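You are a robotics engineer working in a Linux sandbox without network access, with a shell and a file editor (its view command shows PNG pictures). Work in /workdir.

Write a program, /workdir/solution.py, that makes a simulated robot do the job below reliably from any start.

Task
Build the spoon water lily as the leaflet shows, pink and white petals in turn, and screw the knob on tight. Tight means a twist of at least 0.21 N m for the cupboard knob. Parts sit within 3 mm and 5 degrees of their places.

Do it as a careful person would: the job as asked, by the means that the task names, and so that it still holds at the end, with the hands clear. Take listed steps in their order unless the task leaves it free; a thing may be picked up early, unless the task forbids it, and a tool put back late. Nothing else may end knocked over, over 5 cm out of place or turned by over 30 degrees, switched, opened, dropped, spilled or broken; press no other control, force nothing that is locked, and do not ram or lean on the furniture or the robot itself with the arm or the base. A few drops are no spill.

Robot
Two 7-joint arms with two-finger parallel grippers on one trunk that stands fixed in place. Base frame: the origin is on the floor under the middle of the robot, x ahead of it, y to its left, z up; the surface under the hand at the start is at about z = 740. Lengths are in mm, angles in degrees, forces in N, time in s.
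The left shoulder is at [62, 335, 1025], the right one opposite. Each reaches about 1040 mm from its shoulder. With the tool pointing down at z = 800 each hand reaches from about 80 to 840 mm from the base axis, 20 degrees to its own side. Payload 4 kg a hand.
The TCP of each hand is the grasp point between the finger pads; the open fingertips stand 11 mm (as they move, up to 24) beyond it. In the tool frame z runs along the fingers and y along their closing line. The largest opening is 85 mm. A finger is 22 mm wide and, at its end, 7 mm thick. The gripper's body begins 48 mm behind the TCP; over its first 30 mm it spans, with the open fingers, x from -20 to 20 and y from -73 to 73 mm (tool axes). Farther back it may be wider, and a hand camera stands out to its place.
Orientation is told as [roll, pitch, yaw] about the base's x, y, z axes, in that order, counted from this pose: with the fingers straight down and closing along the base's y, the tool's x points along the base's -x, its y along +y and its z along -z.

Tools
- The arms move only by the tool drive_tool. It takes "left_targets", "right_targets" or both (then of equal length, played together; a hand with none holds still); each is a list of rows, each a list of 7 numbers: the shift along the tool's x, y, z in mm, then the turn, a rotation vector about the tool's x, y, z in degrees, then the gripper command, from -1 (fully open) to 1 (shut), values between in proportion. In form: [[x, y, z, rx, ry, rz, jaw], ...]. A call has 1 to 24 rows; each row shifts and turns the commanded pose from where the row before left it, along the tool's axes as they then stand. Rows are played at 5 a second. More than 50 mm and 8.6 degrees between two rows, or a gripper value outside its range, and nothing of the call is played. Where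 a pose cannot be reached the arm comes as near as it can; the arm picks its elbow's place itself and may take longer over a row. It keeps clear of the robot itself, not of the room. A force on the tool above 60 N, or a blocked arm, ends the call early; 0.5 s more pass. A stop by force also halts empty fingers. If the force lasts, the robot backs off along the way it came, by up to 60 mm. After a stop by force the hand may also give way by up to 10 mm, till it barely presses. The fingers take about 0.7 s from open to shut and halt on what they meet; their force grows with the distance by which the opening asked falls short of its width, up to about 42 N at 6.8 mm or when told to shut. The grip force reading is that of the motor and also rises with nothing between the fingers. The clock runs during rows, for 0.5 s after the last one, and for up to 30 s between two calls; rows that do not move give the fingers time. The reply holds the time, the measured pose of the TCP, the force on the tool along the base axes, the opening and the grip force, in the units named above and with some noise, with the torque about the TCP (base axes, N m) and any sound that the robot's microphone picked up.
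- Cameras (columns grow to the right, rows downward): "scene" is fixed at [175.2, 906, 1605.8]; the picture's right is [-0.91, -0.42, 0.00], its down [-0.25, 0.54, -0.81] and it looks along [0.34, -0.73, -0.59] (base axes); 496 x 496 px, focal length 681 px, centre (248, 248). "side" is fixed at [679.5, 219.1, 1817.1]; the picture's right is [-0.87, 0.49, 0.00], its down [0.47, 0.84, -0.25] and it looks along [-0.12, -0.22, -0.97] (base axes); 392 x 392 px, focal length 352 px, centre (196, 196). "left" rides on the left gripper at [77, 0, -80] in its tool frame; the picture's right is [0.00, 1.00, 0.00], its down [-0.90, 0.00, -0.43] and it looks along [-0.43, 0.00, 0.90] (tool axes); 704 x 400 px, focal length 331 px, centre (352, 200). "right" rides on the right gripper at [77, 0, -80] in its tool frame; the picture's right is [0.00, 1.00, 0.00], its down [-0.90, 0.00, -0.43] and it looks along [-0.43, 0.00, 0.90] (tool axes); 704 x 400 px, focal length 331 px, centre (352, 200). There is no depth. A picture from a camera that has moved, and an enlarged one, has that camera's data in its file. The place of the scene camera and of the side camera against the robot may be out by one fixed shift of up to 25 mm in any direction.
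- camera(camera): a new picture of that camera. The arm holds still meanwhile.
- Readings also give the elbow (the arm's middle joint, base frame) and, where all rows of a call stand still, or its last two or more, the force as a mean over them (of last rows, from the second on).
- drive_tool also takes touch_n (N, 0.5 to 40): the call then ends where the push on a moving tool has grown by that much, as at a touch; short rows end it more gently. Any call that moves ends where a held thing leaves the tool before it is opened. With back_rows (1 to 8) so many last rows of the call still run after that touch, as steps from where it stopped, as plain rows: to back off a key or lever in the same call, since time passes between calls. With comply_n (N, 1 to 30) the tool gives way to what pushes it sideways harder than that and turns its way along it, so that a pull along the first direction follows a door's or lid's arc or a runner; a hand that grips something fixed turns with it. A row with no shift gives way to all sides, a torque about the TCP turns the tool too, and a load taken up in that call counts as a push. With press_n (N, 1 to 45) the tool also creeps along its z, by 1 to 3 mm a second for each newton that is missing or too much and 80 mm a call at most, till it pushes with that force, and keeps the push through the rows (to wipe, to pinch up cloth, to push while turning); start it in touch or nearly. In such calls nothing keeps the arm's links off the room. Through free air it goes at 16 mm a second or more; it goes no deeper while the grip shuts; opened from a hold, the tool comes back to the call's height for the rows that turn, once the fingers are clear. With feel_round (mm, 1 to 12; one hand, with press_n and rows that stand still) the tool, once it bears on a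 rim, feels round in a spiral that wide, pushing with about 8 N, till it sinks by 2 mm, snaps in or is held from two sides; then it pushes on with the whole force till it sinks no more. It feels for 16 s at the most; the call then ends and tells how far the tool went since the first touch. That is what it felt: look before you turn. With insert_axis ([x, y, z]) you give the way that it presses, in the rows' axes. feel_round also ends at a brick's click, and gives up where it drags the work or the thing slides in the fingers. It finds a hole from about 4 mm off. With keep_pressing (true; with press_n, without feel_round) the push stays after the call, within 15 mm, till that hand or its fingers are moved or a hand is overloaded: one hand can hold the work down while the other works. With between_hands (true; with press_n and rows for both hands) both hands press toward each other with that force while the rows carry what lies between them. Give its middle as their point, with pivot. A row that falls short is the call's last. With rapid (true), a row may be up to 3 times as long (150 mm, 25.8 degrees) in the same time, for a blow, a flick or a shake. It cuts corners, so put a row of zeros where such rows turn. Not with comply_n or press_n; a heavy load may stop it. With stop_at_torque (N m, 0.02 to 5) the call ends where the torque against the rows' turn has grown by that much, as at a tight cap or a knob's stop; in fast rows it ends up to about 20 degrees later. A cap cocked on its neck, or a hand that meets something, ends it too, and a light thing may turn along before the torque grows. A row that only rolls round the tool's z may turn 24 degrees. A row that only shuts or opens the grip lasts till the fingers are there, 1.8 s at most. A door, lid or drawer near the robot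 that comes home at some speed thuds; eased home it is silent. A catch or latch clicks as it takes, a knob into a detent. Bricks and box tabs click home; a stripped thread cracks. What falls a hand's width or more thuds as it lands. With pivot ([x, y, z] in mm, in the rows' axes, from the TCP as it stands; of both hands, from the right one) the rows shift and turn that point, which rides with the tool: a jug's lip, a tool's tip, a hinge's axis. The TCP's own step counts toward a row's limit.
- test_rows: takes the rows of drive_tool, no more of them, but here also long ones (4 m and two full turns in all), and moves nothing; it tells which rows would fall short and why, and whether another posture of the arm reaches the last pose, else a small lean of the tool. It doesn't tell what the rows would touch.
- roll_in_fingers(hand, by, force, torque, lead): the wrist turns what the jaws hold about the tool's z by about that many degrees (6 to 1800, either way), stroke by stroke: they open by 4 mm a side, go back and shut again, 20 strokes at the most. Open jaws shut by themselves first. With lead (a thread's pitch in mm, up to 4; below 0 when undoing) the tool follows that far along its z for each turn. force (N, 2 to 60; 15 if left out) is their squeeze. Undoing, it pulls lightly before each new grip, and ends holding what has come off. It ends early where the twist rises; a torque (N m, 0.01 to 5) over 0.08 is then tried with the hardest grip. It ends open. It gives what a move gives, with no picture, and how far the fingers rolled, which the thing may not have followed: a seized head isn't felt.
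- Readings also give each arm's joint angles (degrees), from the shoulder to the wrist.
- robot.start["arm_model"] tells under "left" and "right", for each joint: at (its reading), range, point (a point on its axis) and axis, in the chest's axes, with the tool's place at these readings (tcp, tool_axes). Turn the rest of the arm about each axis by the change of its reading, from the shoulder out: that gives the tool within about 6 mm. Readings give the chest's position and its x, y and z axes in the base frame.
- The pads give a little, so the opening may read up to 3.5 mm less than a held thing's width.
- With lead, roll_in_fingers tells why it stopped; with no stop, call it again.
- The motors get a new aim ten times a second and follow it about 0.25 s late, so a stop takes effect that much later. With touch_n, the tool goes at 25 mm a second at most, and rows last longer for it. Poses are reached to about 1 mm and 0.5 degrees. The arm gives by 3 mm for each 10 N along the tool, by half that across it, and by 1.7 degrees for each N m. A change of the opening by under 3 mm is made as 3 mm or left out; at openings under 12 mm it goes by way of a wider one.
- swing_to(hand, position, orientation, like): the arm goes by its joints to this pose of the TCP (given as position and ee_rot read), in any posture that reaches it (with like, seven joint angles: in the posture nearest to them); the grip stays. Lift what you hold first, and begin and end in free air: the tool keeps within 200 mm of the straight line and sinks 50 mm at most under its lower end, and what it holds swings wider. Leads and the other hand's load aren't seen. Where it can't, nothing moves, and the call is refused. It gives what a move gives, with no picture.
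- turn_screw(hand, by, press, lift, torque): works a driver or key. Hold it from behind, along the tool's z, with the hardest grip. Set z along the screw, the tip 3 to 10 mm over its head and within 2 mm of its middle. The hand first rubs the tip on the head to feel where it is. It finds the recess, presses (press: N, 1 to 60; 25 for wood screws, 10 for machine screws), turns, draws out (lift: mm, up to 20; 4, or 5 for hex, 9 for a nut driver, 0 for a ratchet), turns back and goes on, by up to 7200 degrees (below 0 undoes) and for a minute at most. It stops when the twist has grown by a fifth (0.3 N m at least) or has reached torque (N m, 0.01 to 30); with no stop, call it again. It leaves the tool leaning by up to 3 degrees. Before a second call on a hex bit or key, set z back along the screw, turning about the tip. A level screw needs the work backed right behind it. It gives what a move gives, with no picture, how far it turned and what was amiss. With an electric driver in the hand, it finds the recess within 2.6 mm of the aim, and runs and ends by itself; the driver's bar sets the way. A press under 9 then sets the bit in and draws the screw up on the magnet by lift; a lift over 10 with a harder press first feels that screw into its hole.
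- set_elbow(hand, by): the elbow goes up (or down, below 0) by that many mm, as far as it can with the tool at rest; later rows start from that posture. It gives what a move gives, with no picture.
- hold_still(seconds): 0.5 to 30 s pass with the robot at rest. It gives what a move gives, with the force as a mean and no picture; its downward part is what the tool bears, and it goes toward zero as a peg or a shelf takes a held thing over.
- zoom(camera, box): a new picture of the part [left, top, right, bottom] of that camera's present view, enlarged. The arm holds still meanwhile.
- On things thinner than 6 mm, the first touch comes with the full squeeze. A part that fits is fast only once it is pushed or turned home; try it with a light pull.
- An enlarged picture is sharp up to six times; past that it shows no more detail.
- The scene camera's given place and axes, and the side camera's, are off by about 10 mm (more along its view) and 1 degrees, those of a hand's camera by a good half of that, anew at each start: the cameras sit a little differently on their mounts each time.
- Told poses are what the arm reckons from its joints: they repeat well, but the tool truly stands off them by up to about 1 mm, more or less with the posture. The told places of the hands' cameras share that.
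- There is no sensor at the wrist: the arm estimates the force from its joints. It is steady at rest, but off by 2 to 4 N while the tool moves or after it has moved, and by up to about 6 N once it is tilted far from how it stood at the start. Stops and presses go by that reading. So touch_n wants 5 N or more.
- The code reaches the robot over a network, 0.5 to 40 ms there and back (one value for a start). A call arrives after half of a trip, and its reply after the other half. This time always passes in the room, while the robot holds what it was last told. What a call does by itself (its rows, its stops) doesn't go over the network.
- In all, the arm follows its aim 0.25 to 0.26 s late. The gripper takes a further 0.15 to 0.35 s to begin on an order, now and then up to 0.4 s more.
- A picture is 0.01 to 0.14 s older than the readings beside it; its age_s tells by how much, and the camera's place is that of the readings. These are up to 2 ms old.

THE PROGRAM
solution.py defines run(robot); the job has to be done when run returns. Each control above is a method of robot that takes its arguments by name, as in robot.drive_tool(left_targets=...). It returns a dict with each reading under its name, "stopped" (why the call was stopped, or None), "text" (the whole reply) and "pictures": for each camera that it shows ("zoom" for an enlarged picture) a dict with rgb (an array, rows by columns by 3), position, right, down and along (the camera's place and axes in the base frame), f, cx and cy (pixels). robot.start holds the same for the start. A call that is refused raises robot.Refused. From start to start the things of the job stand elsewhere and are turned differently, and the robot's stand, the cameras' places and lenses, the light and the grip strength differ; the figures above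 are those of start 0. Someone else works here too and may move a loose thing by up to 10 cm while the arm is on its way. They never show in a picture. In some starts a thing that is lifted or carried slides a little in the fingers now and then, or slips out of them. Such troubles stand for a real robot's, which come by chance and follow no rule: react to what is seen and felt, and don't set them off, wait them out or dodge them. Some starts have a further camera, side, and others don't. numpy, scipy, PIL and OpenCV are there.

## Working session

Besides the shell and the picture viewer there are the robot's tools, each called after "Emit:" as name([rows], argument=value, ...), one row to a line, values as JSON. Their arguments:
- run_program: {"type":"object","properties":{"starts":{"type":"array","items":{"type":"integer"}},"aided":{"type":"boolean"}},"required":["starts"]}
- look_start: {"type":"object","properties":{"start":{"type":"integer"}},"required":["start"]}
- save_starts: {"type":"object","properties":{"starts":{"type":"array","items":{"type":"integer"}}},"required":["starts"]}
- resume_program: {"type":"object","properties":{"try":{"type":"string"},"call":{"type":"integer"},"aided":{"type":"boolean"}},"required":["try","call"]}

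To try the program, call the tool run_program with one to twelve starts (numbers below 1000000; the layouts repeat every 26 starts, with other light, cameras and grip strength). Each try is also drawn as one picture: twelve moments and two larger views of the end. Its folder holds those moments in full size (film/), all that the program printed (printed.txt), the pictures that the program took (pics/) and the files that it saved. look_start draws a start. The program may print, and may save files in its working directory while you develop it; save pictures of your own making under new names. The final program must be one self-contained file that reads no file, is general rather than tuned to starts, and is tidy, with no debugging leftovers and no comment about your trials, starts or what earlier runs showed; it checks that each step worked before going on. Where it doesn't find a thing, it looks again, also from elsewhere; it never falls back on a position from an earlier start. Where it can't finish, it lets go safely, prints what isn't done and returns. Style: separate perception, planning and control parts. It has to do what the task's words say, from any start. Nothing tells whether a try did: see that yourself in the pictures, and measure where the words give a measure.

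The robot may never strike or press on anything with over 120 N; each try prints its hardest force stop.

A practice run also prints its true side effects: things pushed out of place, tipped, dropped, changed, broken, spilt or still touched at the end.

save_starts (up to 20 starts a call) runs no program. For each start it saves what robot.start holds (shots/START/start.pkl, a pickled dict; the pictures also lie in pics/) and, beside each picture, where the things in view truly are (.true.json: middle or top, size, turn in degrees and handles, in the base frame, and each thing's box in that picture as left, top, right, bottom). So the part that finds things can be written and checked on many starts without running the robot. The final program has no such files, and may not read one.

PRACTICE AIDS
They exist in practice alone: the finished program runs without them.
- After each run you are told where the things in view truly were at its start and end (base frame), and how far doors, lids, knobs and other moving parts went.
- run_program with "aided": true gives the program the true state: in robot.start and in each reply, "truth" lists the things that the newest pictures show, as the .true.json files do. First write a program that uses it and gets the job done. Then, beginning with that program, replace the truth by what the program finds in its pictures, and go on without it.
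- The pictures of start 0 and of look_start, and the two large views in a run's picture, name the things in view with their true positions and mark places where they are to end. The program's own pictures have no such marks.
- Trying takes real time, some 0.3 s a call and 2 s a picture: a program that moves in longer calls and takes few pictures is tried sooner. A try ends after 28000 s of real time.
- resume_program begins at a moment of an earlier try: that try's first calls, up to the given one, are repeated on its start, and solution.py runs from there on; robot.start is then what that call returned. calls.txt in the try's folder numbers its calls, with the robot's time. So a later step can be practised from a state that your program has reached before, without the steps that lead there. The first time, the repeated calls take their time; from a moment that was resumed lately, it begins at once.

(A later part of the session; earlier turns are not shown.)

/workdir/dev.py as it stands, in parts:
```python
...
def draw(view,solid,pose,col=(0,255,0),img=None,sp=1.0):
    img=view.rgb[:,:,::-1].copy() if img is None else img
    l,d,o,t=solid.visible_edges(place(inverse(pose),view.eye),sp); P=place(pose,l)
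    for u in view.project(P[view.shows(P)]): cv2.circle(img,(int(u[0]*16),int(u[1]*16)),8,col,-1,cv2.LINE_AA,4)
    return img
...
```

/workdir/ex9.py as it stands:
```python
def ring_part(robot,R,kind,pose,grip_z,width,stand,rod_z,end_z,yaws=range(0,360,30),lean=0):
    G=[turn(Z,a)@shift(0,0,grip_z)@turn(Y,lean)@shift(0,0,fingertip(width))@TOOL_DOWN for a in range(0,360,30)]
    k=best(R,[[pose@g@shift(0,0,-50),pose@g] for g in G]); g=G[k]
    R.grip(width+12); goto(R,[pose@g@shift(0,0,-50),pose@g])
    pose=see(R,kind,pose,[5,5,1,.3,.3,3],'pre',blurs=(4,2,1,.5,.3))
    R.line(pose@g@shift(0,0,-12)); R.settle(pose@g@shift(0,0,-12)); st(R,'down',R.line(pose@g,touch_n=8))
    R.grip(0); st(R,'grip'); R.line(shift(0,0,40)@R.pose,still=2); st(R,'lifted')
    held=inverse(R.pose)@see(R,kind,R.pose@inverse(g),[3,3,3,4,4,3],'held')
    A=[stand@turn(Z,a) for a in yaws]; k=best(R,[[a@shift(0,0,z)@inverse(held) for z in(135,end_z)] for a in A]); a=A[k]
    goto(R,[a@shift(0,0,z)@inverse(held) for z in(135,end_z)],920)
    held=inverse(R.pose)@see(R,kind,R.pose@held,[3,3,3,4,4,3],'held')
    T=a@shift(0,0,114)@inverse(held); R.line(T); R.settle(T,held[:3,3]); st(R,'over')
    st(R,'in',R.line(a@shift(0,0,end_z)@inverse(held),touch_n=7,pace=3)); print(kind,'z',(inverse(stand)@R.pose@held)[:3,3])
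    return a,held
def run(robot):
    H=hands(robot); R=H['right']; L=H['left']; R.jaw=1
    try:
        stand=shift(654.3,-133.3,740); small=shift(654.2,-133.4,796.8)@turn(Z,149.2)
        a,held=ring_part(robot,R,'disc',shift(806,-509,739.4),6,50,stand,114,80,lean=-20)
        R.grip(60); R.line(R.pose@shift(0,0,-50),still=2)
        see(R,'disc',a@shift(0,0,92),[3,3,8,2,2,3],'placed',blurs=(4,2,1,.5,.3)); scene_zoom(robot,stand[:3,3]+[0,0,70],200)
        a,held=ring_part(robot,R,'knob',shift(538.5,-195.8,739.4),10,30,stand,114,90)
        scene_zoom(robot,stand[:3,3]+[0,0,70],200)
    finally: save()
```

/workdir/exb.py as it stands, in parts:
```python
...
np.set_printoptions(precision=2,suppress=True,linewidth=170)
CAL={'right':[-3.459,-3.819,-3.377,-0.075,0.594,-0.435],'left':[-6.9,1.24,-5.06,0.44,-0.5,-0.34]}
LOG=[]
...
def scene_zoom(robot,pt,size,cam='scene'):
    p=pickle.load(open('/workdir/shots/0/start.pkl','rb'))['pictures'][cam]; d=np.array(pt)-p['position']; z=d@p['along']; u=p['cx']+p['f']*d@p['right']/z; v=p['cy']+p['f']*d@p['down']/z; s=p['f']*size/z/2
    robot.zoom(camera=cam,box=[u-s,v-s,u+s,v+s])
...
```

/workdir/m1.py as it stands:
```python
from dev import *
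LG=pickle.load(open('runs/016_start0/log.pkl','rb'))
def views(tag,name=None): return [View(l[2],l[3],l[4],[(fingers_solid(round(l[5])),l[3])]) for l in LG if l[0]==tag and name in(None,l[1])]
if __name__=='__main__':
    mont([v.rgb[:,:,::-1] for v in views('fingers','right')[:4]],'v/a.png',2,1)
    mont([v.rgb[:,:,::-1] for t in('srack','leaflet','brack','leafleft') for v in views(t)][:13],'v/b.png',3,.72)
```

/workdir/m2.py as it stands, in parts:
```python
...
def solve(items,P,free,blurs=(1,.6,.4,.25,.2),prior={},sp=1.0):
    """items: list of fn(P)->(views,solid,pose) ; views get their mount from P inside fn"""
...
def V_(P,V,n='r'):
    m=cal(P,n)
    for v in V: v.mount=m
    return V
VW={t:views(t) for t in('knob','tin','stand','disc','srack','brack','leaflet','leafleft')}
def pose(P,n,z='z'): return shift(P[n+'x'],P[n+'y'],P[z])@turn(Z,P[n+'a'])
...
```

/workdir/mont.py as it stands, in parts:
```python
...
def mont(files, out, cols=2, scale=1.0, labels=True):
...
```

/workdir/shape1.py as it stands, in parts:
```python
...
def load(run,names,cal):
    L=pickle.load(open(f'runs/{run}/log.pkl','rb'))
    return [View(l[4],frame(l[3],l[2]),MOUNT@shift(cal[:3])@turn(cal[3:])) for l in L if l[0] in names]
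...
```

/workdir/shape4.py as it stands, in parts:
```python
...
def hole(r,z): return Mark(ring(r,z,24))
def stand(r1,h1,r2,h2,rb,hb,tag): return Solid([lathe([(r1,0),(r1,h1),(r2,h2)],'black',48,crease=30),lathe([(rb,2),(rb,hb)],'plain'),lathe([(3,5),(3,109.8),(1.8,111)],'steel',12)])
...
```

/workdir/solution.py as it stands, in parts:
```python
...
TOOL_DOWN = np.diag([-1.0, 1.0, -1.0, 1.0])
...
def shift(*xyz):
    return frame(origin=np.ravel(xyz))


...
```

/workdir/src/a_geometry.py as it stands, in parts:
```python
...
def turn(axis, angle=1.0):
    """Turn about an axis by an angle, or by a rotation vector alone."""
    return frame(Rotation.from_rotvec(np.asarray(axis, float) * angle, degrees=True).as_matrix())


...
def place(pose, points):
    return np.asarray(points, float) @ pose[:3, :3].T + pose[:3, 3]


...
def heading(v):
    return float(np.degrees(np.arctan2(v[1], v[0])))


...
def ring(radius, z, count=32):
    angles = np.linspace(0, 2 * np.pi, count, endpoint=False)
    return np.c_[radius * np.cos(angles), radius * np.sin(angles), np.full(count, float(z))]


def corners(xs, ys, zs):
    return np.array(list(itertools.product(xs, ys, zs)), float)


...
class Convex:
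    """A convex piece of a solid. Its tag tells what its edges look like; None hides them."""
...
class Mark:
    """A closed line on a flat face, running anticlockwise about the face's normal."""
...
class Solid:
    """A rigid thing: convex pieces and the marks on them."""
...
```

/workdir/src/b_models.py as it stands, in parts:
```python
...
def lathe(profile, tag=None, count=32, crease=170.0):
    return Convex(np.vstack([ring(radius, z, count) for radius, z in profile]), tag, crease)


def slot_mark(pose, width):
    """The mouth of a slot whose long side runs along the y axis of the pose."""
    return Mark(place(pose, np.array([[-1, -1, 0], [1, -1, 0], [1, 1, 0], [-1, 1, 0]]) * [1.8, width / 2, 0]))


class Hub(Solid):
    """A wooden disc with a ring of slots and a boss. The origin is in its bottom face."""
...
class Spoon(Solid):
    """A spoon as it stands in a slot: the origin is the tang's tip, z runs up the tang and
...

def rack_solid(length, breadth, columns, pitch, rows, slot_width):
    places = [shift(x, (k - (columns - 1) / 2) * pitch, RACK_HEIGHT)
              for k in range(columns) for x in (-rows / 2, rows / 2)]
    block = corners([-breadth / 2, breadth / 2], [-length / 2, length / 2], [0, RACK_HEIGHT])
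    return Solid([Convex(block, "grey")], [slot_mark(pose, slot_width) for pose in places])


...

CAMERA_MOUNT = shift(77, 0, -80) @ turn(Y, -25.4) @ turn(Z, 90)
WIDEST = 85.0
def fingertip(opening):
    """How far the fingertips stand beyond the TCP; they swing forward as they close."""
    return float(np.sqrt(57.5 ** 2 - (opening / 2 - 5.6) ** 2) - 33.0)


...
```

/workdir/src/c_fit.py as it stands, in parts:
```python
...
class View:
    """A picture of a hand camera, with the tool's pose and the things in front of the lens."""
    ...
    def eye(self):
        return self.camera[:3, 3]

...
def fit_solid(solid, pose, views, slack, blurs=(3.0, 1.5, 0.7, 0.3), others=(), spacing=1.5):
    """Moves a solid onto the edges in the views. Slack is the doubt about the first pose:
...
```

View /workdir/v/a.png

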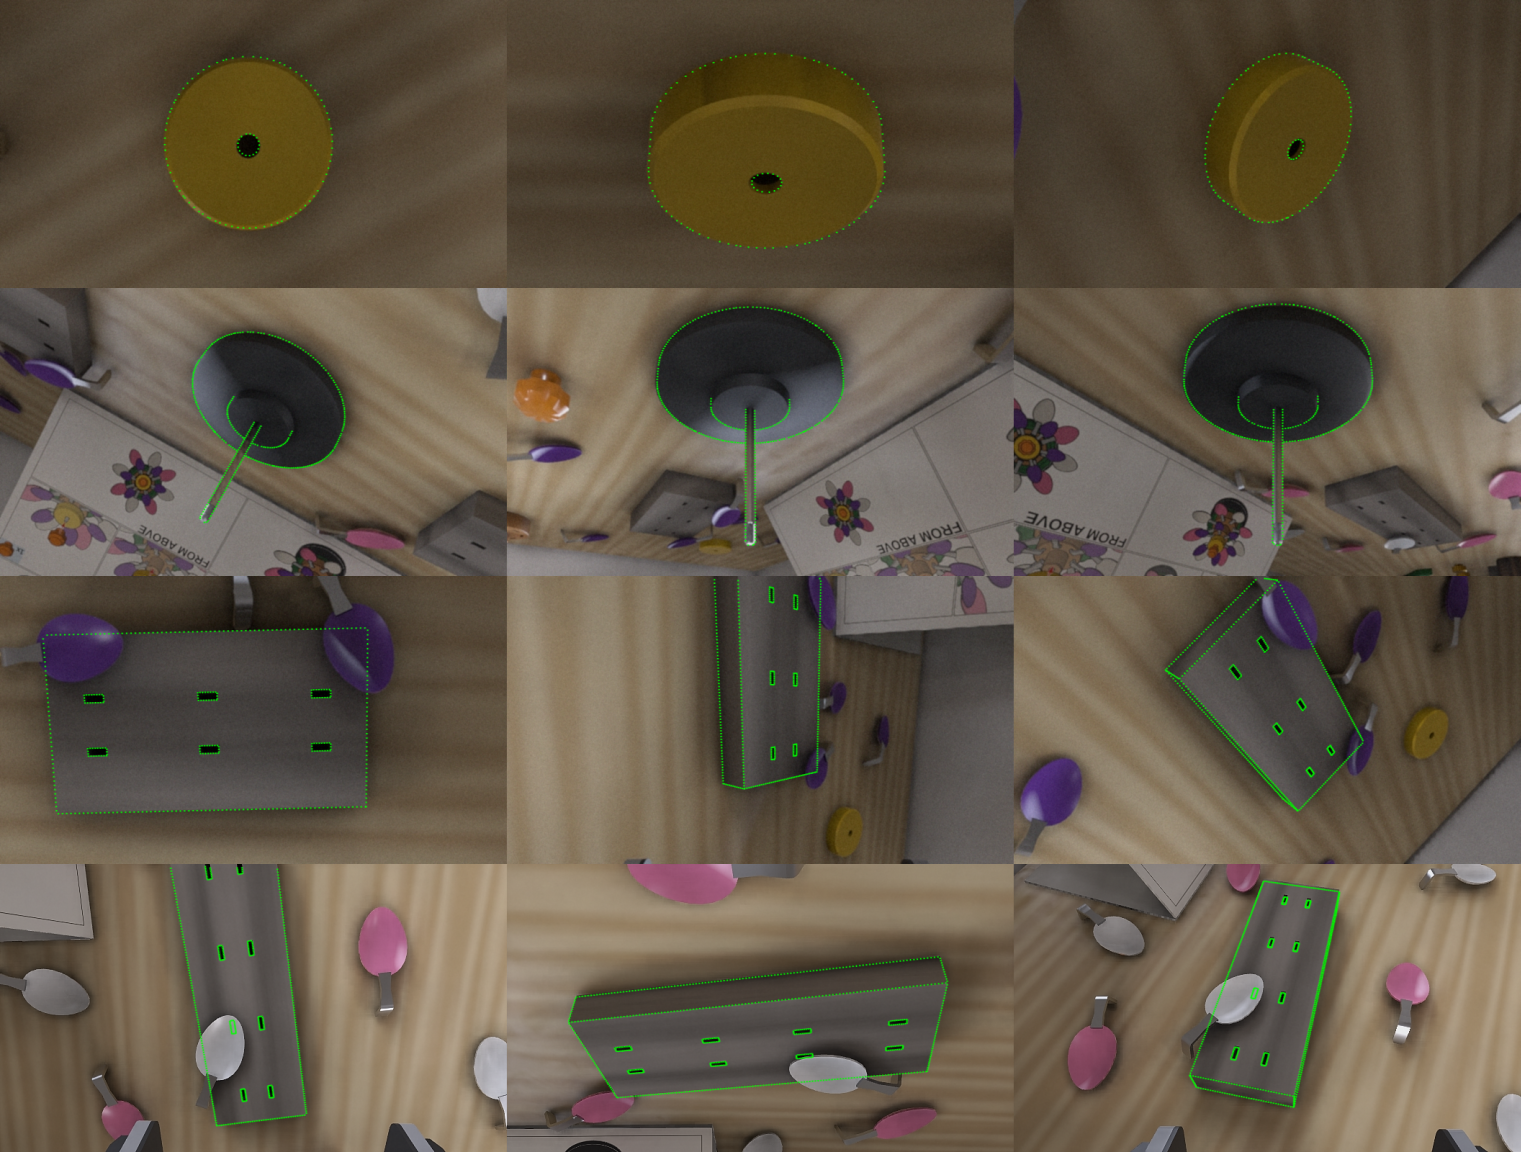

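```bash
cd /workdir && python3 -c "
from m2 import *
mont([v.rgb[:,152:552,::-1] for v in VW['knob']],'v/a.png',3,.9)
mont([v.rgb[:,:,::-1] for v in VW['tin']][:4],'v/b.png',2,1)
"
```

```text
(no output)
```

View /workdir/v/a.png

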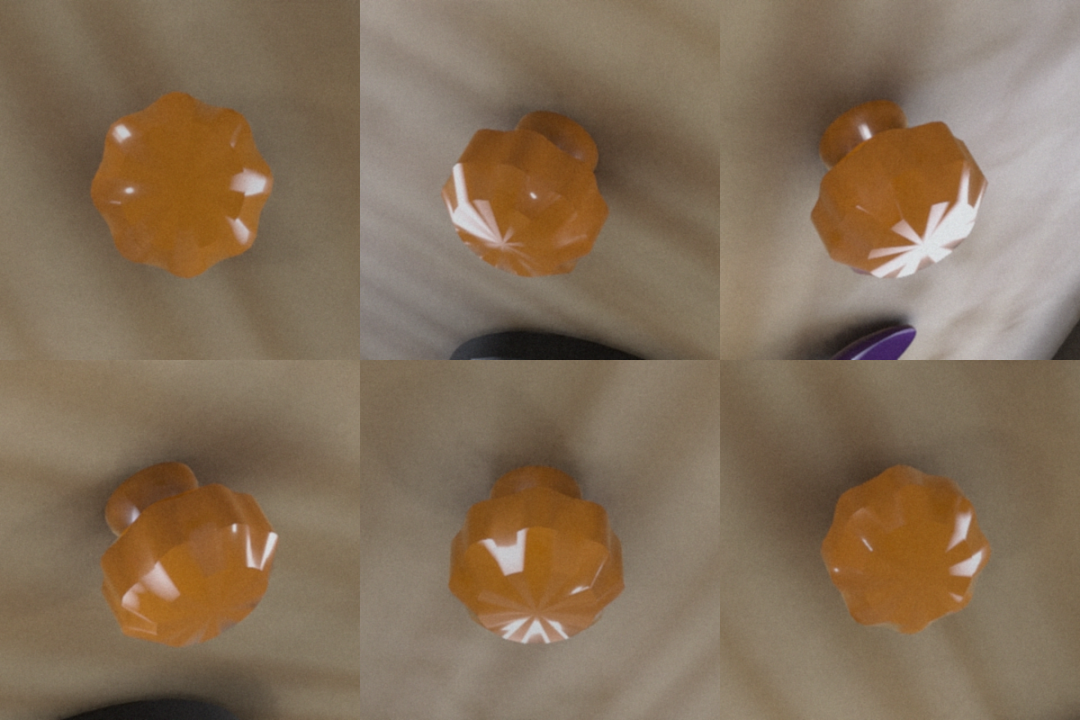

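View /workdir/v/b.png

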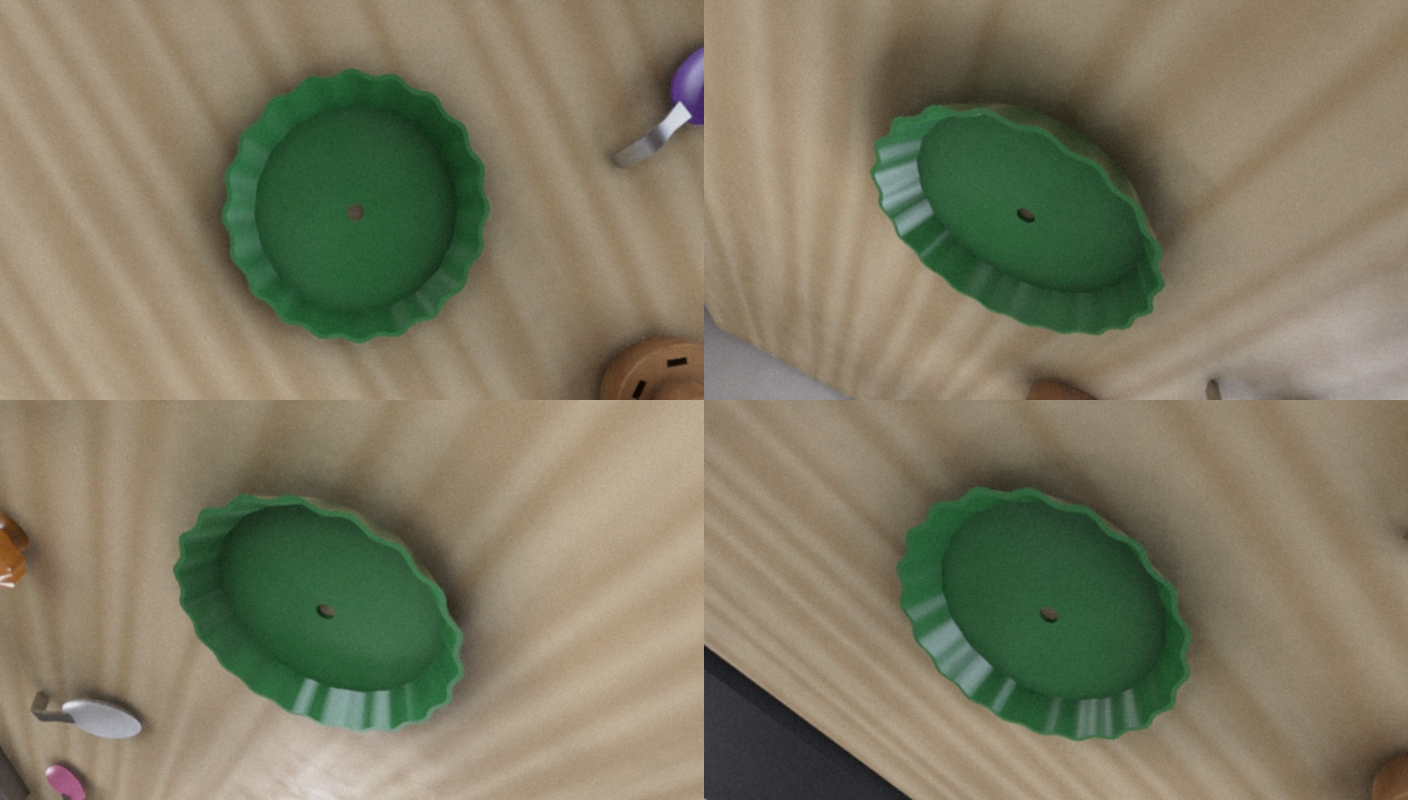

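```bash
cd /workdir && cat > m4.py <<'EOF'
from m2 import *
P=pickle.load(open('v/P.pkl','rb'))
def wavy(r,amp,n,z,count=160):
    p=ring(1,z,count); p[:,:2]*=(r+amp*np.cos(n*np.linspace(0,2*np.pi,count,endpoint=False)))[:,None]; return p
def f_tin(P):
    wall=[Convex(place(turn(Z,30*k),[[r+d,s*(r+d)*.268,z] for r,z in((43.5,0),(53.3,15.3)) for d in(-1.5,-.5) for s in(-1,1)])) for k in range(12)]
    return V_(P,VW['tin']),Solid(wall,[Mark(wavy(P['tr'],P['tamp'],20,P['th']),'green'),Mark(ring(P['tf'],P['tfz'],48),'plain'),Mark(ring(P['thole'],P['tfz'],24),'plain')]),pose(P,'t')
def f_knob(P):
    prof=[(P['n0'],P['z0']),(P['n1'],P['z1']),(P['n2'],P['z2']),(P['n3'],P['z3']),(2,P['z4'])]
    bars=[Convex(place(turn(Z,45*k),np.vstack([ring(1,z,24)*[r,r*P['nq'],1] for r,z in prof])),'orange',170) for k in range(4)]
    return V_(P,VW['knob']),Solid(bars+[lathe([(P['nf'],0),(P['nf'],P['nfz']),(P['nn'],P['nnz'])],'orange')]),pose(P,'n')
P.update(tx=396.9,ty=-260,ta=-119%18,tr=55.6,tamp=.9,th=16,tf=43,tfz=2,thole=3.5,nx=538.5,ny=-196,na=0,n0=7,z0=6,n1=16,z1=12,n2=16,z2=19,n3=11,z3=24.5,z4=26,nq=.6,nf=9,nfz=2,nn=6.5,nnz=6.5)
for f,key,per in((f_tin,'ta',18),(f_knob,'na',45)):
    sc=[]
    for a in np.arange(0,per,per/6):
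        P[key]=a; V,s,T=f(P); r=fit_solid(s,T,V,[1,1,.5,.1,.1,2],(1,.5,.3)); sc.append((r.score,heading(r.pose[:3,0])))
    print(np.array(sc).T); P[key]=max(sc)[1]
P=solve([f_tin],P,['tx','ty','ta','tr','tamp','th','tf','tfz','thole'],(1,.6,.4,.3),sp=.7)
P=solve([f_knob],P,['nx','ny','na','n0','n1','z1','n2','z2','n3','z3','z4','nq','nf','nfz','nn'],(1,.6,.4,.3,.25),sp=.7,prior={'nq':.3,'n0':1,'nn':1,'nfz':1})
fr=['kx','ky','ka','dx','dy','dr','dh','sx','sy','sr','sh','sr2','sh2','sb','sbh','z','tx','ty','ta','tr','th','tfz','nx','ny','kh']+[f'r{i}' for i in range(6)]
P.update(kp=52,kr=24,kw=9,rr=3,rh=111,kb=80,kl=146,kh=22.5)
P=solve([f_srack,f_disc,f_stand,f_tin,f_knob],P,fr,(.6,.4,.3),prior={f'r{i}':(2,.2)[i>2] for i in range(6)})
pickle.dump(P,open('v/P2.pkl','wb'))
V,s,T=f_tin(P); a=np.hstack([draw(v,s,T,sp=2) for v in V[1:3]]); V,s,T=f_knob(P); b=np.hstack([draw(v,s,T,sp=1)[:,176:528] for v in V[:4]])
cv2.imwrite('v/a.png',np.vstack([a,b]))
EOF
time python3 m4.py
```

```text
[[0.48 0.5  0.5  0.5  0.5  0.46]
 [5.83 7.11 7.11 7.15 7.18 9.21]]
[[ 0.46  0.56  0.58  0.58  0.56  0.45]
 [-0.9  15.75 18.22 20.33 22.15 33.89]]
[0.133] {'tx': 396.57, 'ty': -260.31, 'ta': 7.37, 'tr': 56.21, 'tamp': 1.11, 'th': 15.76, 'tf': 43.25, 'tfz': 2.16, 'thole': 3.61}
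[0.138] {'nx': 538.3, 'ny': -196.37, 'na': 18.87, 'n0': 7.59, 'n1': 16.1, 'z1': 11.82, 'n2': 16.3, 'z2': 19.53, 'n3': 11.61, 'z3': 24.84, 'z4': 25.43, 'nq': 0.62, 'nf': 9.04, 'nfz': 1.54, 'nn': 6.49}
[0.254, 0.117, 0.172, 0.105, 0.166] {'kx': 690.39, 'ky': -359.0, 'ka': 1.12, 'dx': 807.06, 'dy': -508.84, 'dr': 25.96, 'dh': 12.66, 'sx': 654.77, 'sy': -133.3, 'sr': 59.38, 'sh': 11.01, 'sr2': 56.36, 'sh2': 13.15, 'sb': 25.31, 'sbh': 20.56, 'z': 740.11, 'tx': 396.52, 'ty': -260.45, 'ta': 7.31, 'tr': 56.03, 'th': 15.64, 'tfz': 2.1, 'nx': 538.27, 'ny': -196.42, 'kh': 23.28, 'r0': -3.54, 'r1': -3.54, 'r2': -3.96, 'r3': -0.17, 'r4': 0.6, 'r5': -0.2}
real	0m13.310s
user	0m13.916s
sys	0m0.168s
```

View /workdir/v/a.png

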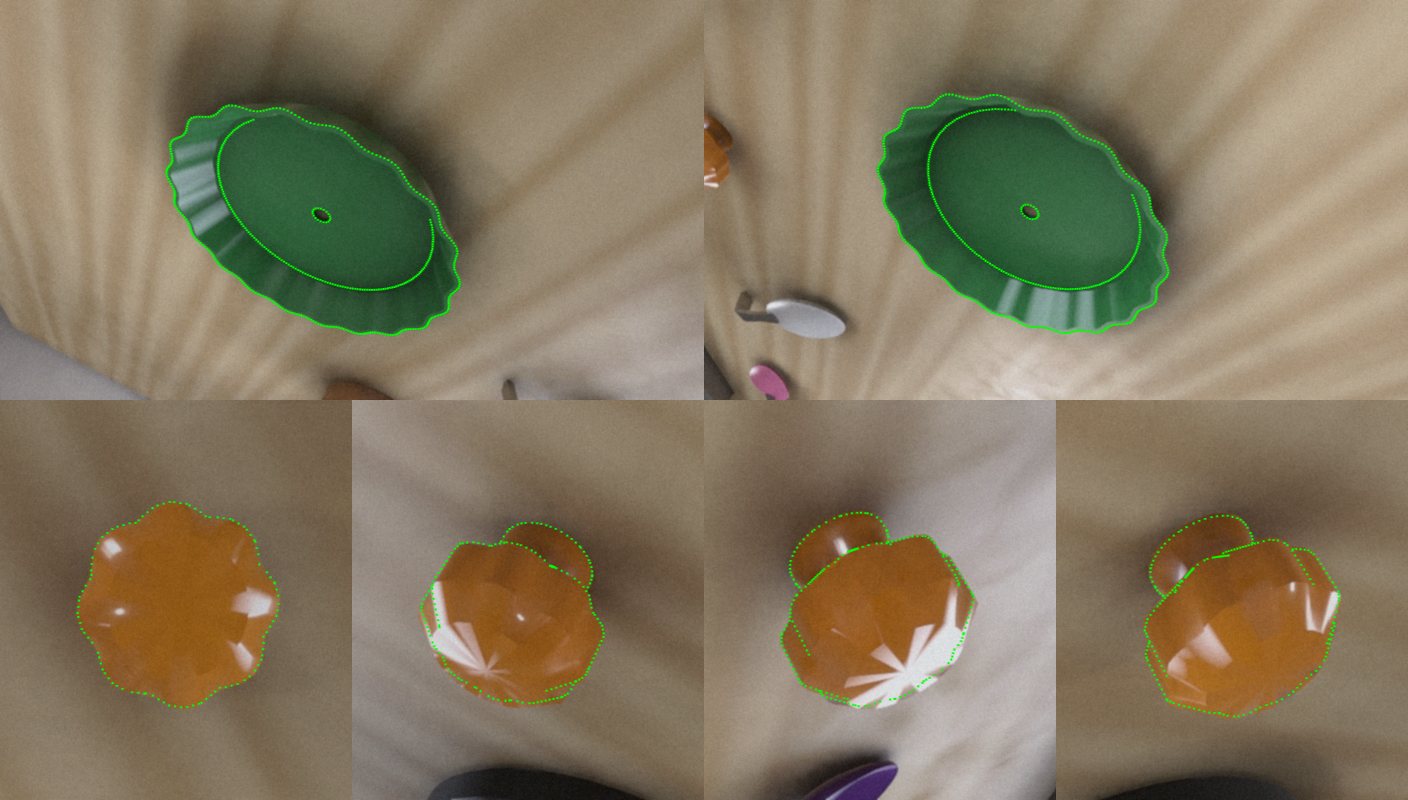

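```bash
cd /workdir && cat > m5.py <<'EOF'
from m2 import *
P=pickle.load(open('v/P2.pkl','rb'))
FV={n:[(View(l[2],np.eye(4),l[4]),l[5]) for l in LG if l[0]=='fingers' and l[1]==n] for n in('left','right')}
print([[w for v,w in FV[n]] for n in FV])
def pads(P,w,tip,tilt=0):
    pcs=[]
    for s in(-1,1):
        c=corners([-P['ph'],P['ph']],[w/2+P['pi'],w/2+P['po']],[tip-P['pl'],tip]); c[:,1]+=(tip-c[:,2])*np.radians(tilt)
        pcs.append(Convex(c*[1,s,1],'plain'))
    return Solid(pcs)
def item(n,i):
    def f(P):
        v,w=FV[n][i]; return V_(P,[v],n[0]),pads(P,w+P[f'w{i}'],fingertip(w)+P[f'tip{i}'],P[f'tl{i}']),np.eye(4)
    return f
P.update(ph=11,pi=0,po=7.5,pl=37.5,**{f'{k}{i}':0 for i in range(5) for k in('tip','w','tl')})
I=[item('right',i) for i in range(4)]
Q=solve(I,P,['ph','po','pl']+[f'{k}{i}' for i in range(4) for k in('tip','w')],(1,.6,.3,.2,.12))
ims=[]
for f in I[:2]+I[3:]: V,s,T=f(Q); ims+=[draw(v,s,T,sp=1.5) for v in V]
Q=solve(I,P,['ph','po','pl']+[f'{k}{i}' for i in range(4) for k in('tip','w')]+['r0','r1','r3','r4','r5'],(1,.6,.3,.2,.12))
Q=solve(I,Q,['ph','po','pl']+[f'{k}{i}' for i in range(4) for k in('tip','w','tl')]+['r0','r1','r3','r4','r5'],(.3,.2,.12))
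V,s,T=I[2](Q); ims+=[draw(v,s,T,sp=1.5) for v in V]
Q=solve([item('left',i) for i in range(4)],Q,[f'l{i}' for i in range(6)],(1,.6,.3,.2,.12))
mont(ims,'v/a.png',2,1)
EOF
time python3 m5.py
```

```text
[[85.2, 60.5, 40.4, 20.4, 0.0], [85.2, 60.1, 40.0, 20.0, 0.0]]
[0.058, 0.048, 0.058, 0.072] {'ph': 10.99, 'po': 6.58, 'pl': 37.96, 'tip0': 0.27, 'w0': 0.1, 'tip1': 0.23, 'w1': 0.25, 'tip2': 0.16, 'w2': 0.43, 'tip3': 0.17, 'w3': 0.45}
[0.04, 0.031, 0.024, 0.026] {'ph': 11.05, 'po': 6.66, 'pl': 37.83, 'tip0': 1.26, 'w0': 0.72, 'tip1': 1.35, 'w1': 0.65, 'tip2': 1.27, 'w2': 0.62, 'tip3': 1.26, 'w3': 0.46, 'r0': -3.54, 'r1': -3.96, 'r3': 0.14, 'r4': 0.65, 'r5': -0.17}
[0.028, 0.022, 0.019, 0.021] {'ph': 11.02, 'po': 6.67, 'pl': 37.9, 'tip0': 1.34, 'w0': 0.85, 'tl0': -0.21, 'tip1': 1.39, 'w1': 0.75, 'tl1': -0.14, 'tip2': 1.34, 'w2': 0.68, 'tl2': -0.1, 'tip3': 1.33, 'w3': 0.48, 'tl3': -0.03, 'r0': -3.44, 'r1': -3.9, 'r3': 0.16, 'r4': 0.61, 'r5': -0.17}
[0.09, 0.14, 0.061, 0.088] {'l0': -7.08, 'l1': 1.14, 'l2': -5.82, 'l3': 0.62, 'l4': -0.42, 'l5': -0.06}
real	0m2.830s
user	0m2.793s
sys	0m0.205s
```

View /workdir/v/a.png

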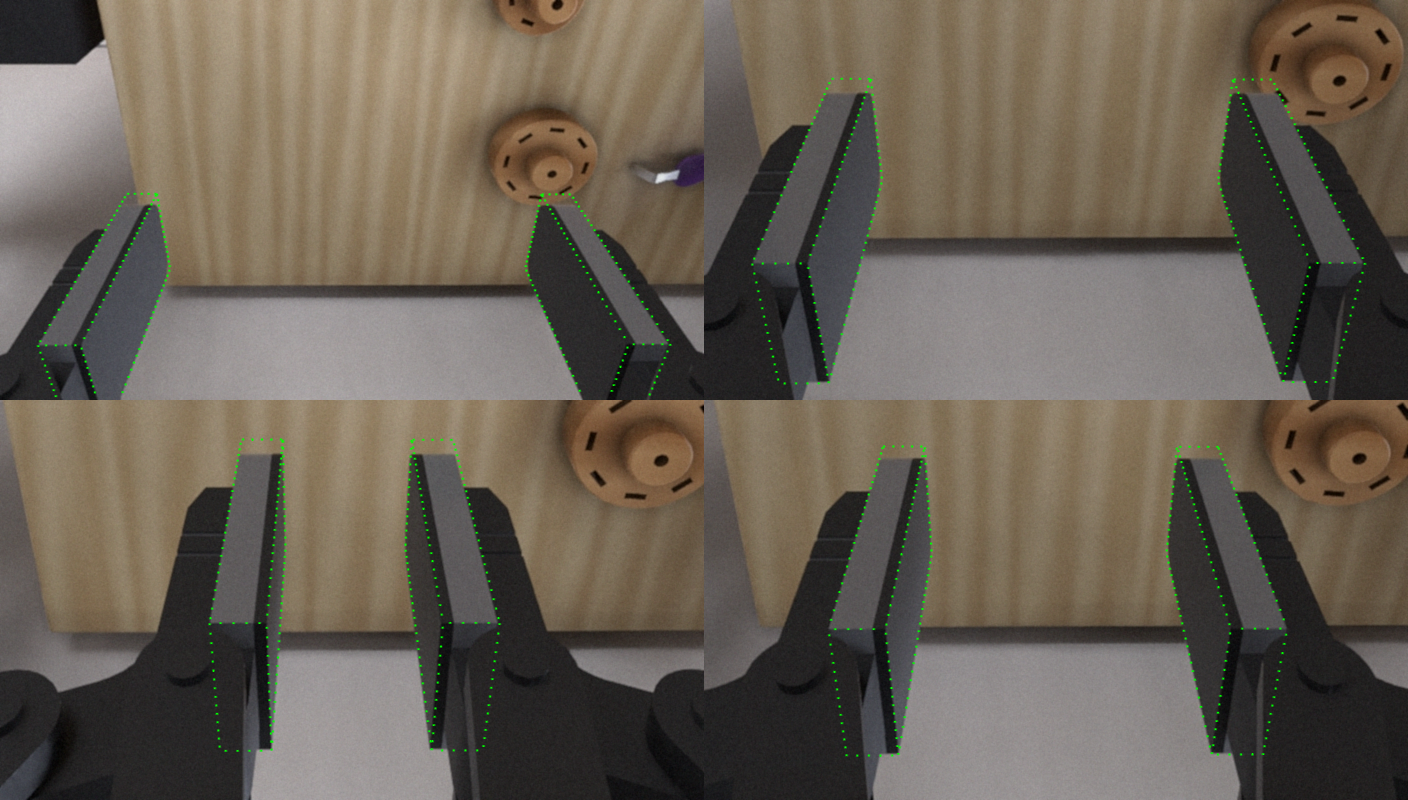

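```bash
cd /workdir && cat > m6.py <<'EOF'
from m2 import *
P=pickle.load(open('v/P2.pkl','rb'))
FV={n:[(View(l[2],np.eye(4),l[4]),l[5]) for l in LG if l[0]=='fingers' and l[1]==n] for n in('left','right')}
def pads(P,w,tip):
    pcs=[];mk=[]; h=P['ph']; a=tip-P['pl']; b=tip-P['pc']
    for s in(-1,1):
        y0,y1,y2=s*(w/2+P['pi']),s*(w/2+P['ps']),s*(w/2+P['po'])
        mk.append(Mark(np.array([[h,y1,a],[h,y2,a],[h,y2,b],[h,y1,b]])[::s],'plain',X))
        mk.append(Mark(np.array([[h,y0,a],[h,y0,b],[P['px'],y0,tip-P['pz']],[-P['px'],y0,tip-P['pz']],[-h,y0,b],[-h,y0,a]])[::s],'plain',-s*Y))
        pcs.append(Convex(corners([-h+.3,h-.3],[y0+s*.3,y2-s*.3],[a+.3,b-.3])))
    return Solid(pcs,mk)
def item(n,i):
    def f(P):
        v,w=FV[n][i]; return V_(P,[v],n[0]),pads(P,w,fingertip(w)+P[f'tip{i}']),np.eye(4)
    return f
P.update(ph=11,pi=0,ps=1.3,po=6.8,pl=37.8,pc=4.5,px=5,pz=.5,**{f'{k}{i}':0 for i in range(5) for k in('tip','w','tl')})
I=[item('right',i) for i in range(4)]; fr=['ph','pi','ps','po','pl','pc','px','pz']
Q=solve(I,P,fr,(1,.6,.3,.2,.12))
Q=solve(I,Q,fr+[f'r{i}' for i in range(6)]+['tip0','tip1','tip2'],(.3,.2,.12),prior={f'r{i}':(.3,.05)[i>2] for i in range(6)})
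ims=[]
for f in I[:1]+I[2:]: V,s,T=f(Q); ims+=[draw(v,s,T,sp=1.5) for v in V]
for n in('right','left'):
  for idx in([0,1,2,3],[0],[1],[2],[3],[1,3]):
    print(n,idx,end=' '); R=solve([item(n,i) for i in idx],Q,[f'{n[0]}{i}' for i in range(6)],(1,.6,.3,.2,.12,.1))
V,s,T=item('left',1)(R); ims+=[draw(v,s,T,sp=1.5) for v in V]
mont(ims,'v/a.png',2,1)
EOF
time python3 m6.py
```

```text
[0.073, 0.114, 0.051, 0.029] {'ph': 11.01, 'pi': 0.02, 'ps': 1.47, 'po': 6.61, 'pl': 37.8, 'pc': 3.89, 'px': 7.37, 'pz': 0.11}
[0.03, 0.015, 0.027, 0.01] {'ph': 10.96, 'pi': 0.17, 'ps': 1.67, 'po': 6.81, 'pl': 37.63, 'pc': 3.45, 'px': 8.0, 'pz': 0.12, 'r0': -3.43, 'r1': -3.82, 'r2': -4.21, 'r3': -0.16, 'r4': 0.6, 'r5': -0.19, 'tip0': 0.22, 'tip1': 0.16, 'tip2': 0.1}
right [0, 1, 2, 3] [0.024, 0.014, 0.026, 0.009] {'r0': -3.36, 'r1': -3.99, 'r2': -4.16, 'r3': -0.25, 'r4': 0.57, 'r5': -0.17}
right [0] [0.024] {'r0': -3.22, 'r1': -3.99, 'r2': -4.2, 'r3': -0.24, 'r4': 0.52, 'r5': -0.15}
right [1] [0.014] {'r0': -3.26, 'r1': -3.97, 'r2': -4.18, 'r3': -0.24, 'r4': 0.54, 'r5': -0.14}
right [2] [0.012] {'r0': -3.32, 'r1': -3.73, 'r2': -4.13, 'r3': -0.14, 'r4': 0.56, 'r5': -0.17}
right [3] [0.011] {'r0': -3.49, 'r1': -3.62, 'r2': -4.34, 'r3': -0.08, 'r4': 0.63, 'r5': -0.22}
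right [1, 3] [0.014, 0.011] {'r0': -3.37, 'r1': -3.93, 'r2': -4.19, 'r3': -0.22, 'r4': 0.57, 'r5': -0.18}
left [0, 1, 2, 3] [0.082, 0.085, 0.056, 0.134] {'l0': -7.43, 'l1': 1.58, 'l2': -5.93, 'l3': 0.81, 'l4': -0.43, 'l5': -0.33}
left [0] [0.039] {'l0': -8.35, 'l1': 1.35, 'l2': -5.82, 'l3': 0.67, 'l4': -0.07, 'l5': -0.57}
left [1] [0.052] {'l0': -7.83, 'l1': 1.54, 'l2': -5.69, 'l3': 0.73, 'l4': -0.29, 'l5': -0.48}
left [2] [0.057] {'l0': -7.73, 'l1': 1.3, 'l2': -5.58, 'l3': 0.63, 'l4': -0.33, 'l5': -0.54}
left [3] [0.024] {'l0': -7.49, 'l1': -0.88, 'l2': -8.23, 'l3': -0.15, 'l4': -0.27, 'l5': -0.72}
left [1, 3] [0.063, 0.099] {'l0': -7.36, 'l1': 1.67, 'l2': -6.12, 'l3': 0.9, 'l4': -0.45, 'l5': -0.42}
real	0m6.240s
user	0m6.183s
sys	0m0.214s
```

View /workdir/v/a.png

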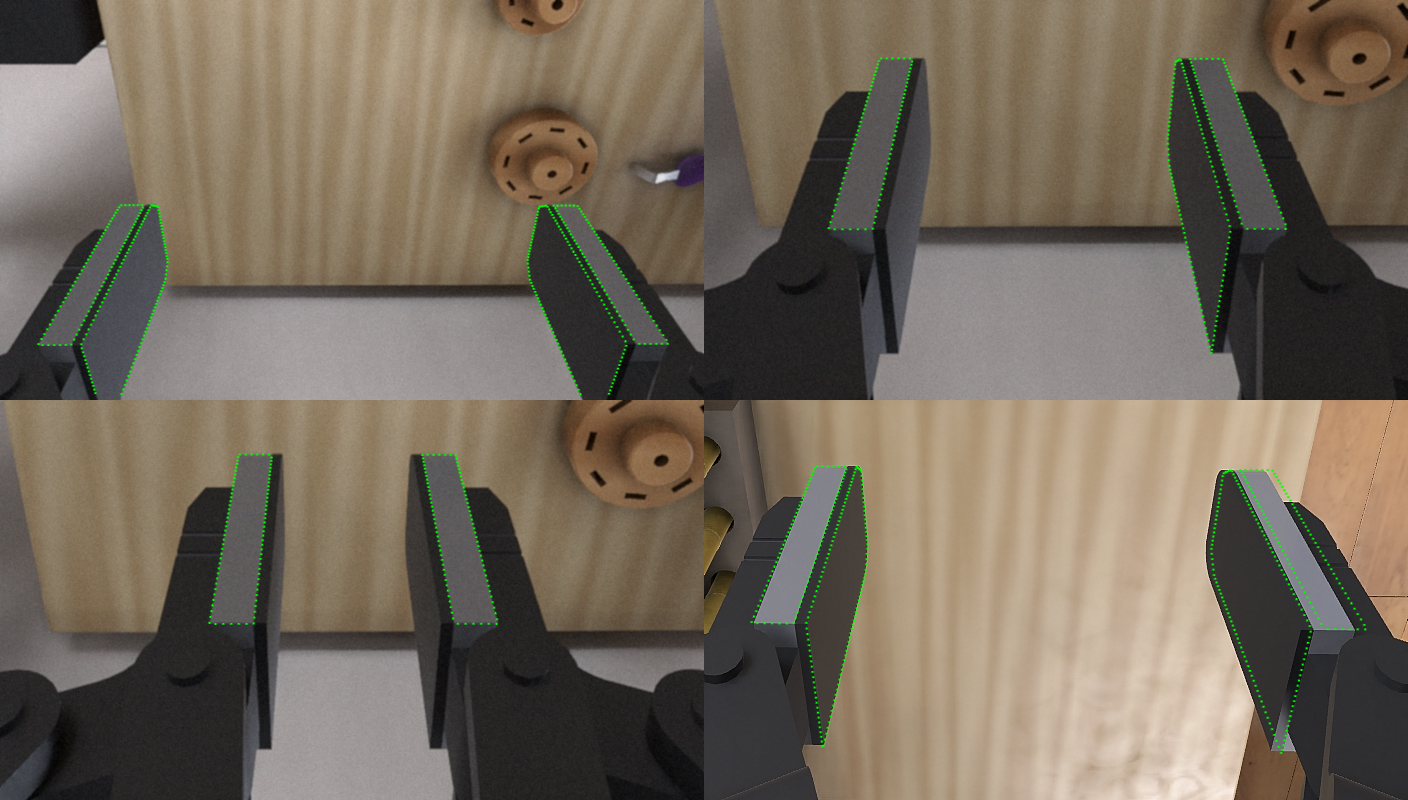

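```bash
cd /workdir
python3 - <<'EOF'
p='/workdir/src/b_models.py'; s=open(p).read()
a=s.index('def rack_solid'); b=s.index('CAMERA_MOUNT =')
s=s[:a]+'''def rack_solid(length, columns, pitch, slot_width):
    places = [shift(x, (k - (columns - 1) / 2) * pitch, RACK_HEIGHT) for k in range(columns) for x in (-12, 12)]
    block = corners([-40, 40], [-length / 2, length / 2], [0, RACK_HEIGHT])
    return Solid([Convex(block, "grey")], [slot_mark(pose, slot_width) for pose in places])


def tin_solid():
    """A fluted wall round a floor with a hole."""
    rim = ring(1, TIN_HEIGHT, 160)
    rim[:, :2] *= 56.0 + 1.1 * np.cos(np.linspace(0, 40 * np.pi, 160, endpoint=False))[:, None]
    stave = [(r, side * r * 0.268, z) for r, z in ((42, 0), (43, 0), (52, 15.3), (53, 15.3)) for side in (-1, 1)]
    wall = [Convex(place(turn(Z, angle), stave)) for angle in range(0, 360, 30)]
    marks = [Mark(rim, "green"), Mark(ring(43.2, TIN_FLOOR, 48), "plain"), Mark(ring(3.5, TIN_FLOOR, 24), "plain")]
    return Solid(wall + [lathe([(43, 0), (43, TIN_FLOOR - 0.2)], count=12)], marks)


def knob_solid():
    """Eight lobes on a short foot."""
    profile = [(7.6, 6), (16.1, 11.8), (16.2, 19.5), (11.6, 24.8), (2, KNOB_HEIGHT)]
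    bar = np.vstack([ring(radius, z, 24) * [1, 0.62, 1] for radius, z in profile])
    return Solid([Convex(place(turn(Z, angle), bar), "orange", 170) for angle in range(0, 180, 45)]
                 + [lathe([(9, 0), (9, 1.6), (6.5, 6.5)], "orange")])


ROD_TOP, STAND_SEAT, RACK_HEIGHT = 111.0, 22.0, 22.5
TIN_FLOOR, TIN_HEIGHT, DISC_HEIGHT, KNOB_HEIGHT = 2.0, 16.0, 12.3, 26.0

SOUP_SPOON = dict(width=10.0, bend=20.0, stem=28.6, waist=(15.5, 7.1), bowl=(25.5, 55.8, 37.6, 7.5, 1.0))
SHAPES = {
    "stand": Solid([lathe([(59.7, 0), (59.7, 10.5), (56.4, 13)], "black", 48), lathe([(25, 2), (25, STAND_SEAT)]),
                    lathe([(3, 5), (3, ROD_TOP - 1.2), (1.8, ROD_TOP)], "steel", 12)]),
    "tin": tin_solid(),
    "large hub": Hub(38.0, 15.0, 32.0, 8, 30.0, 11.0),
    "small hub": Hub(28.0, 12.0, 43.0, 6, 20.0, 9.0),
    "disc": Solid([lathe([(26, 0), (26, DISC_HEIGHT - 1.1), (24.9, DISC_HEIGHT)], "yellow", 48)],
                  [Mark(ring(3.5, DISC_HEIGHT, 24), "plain")]),
    "knob": knob_solid(),
    "pink spoon": Spoon("pink", **SOUP_SPOON),
    "white spoon": Spoon("white", **SOUP_SPOON),
    "teaspoon": Spoon("purple", 8.0, 19.3, 20.9, (11.8, 5.6), (18.0, 41.5, 27.9, 5.3, 0.7)),
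    "long rack": rack_solid(230, 4, 60, 11),
    "short rack": rack_solid(146, 3, 52, 9),
}

'''+s[b:]
open(p,'w').write(s)
s=open('/workdir/exb.py').read().replace("[-3.459,-3.819,-3.377,-0.075,0.594,-0.435]","[-3.43,-3.82,-4.2,-0.16,0.6,-0.19]"); open('/workdir/exb.py','w').write(s)
s=open('/workdir/ex9.py').read()
s=s.replace("shift(806,-509,739.4),6,50,","shift(807,-509,740),7,52,").replace("shift(538.5,-195.8,739.4),10,30,stand,114,90)","shift(538.3,-196.4,740)@turn(Z,18.9),10,30,stand,114,90,step=45,first=22.5)")
s=s.replace("lean=0):","lean=0,step=30,first=0):").replace("@TOOL_DOWN for a in range(0,360,30)]","@TOOL_DOWN for a in np.arange(first,360,step)]").replace("a@shift(0,0,92),[3,3,8,2,2,3]","a@shift(0,0,89),[3,3,8,2,2,3]")
s=s.replace("; scene_zoom(robot,stand[:3,3]+[0,0,70],200)","").replace("        scene_zoom(robot,stand[:3,3]+[0,0,70],200)\n","        print(R.readings['text'][:60])\n")
open('/workdir/ex9.py','w').write(s)
EOF
cat src/*.py exb.py ex5lib.py ex9.py > solution.py; tail -12 ex9.py
```

```text
    st(R,'in',R.line(a@shift(0,0,end_z)@inverse(held),touch_n=7,pace=3)); print(kind,'z',(inverse(stand)@R.pose@held)[:3,3])
    return a,held
def run(robot):
    H=hands(robot); R=H['right']; L=H['left']; R.jaw=1
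    try:
        stand=shift(654.3,-133.3,740); small=shift(654.2,-133.4,796.8)@turn(Z,149.2)
        a,held=ring_part(robot,R,'disc',shift(807,-509,740),7,52,stand,114,80,lean=-20)
        R.grip(60); R.line(R.pose@shift(0,0,-50),still=2)
        see(R,'disc',a@shift(0,0,89),[3,3,8,2,2,3],'placed',blurs=(4,2,1,.5,.3))
        a,held=ring_part(robot,R,'knob',shift(538.3,-196.4,740)@turn(Z,18.9),10,30,stand,114,90,step=45,first=22.5)
        print(R.readings['text'][:60])
    finally: save()
```

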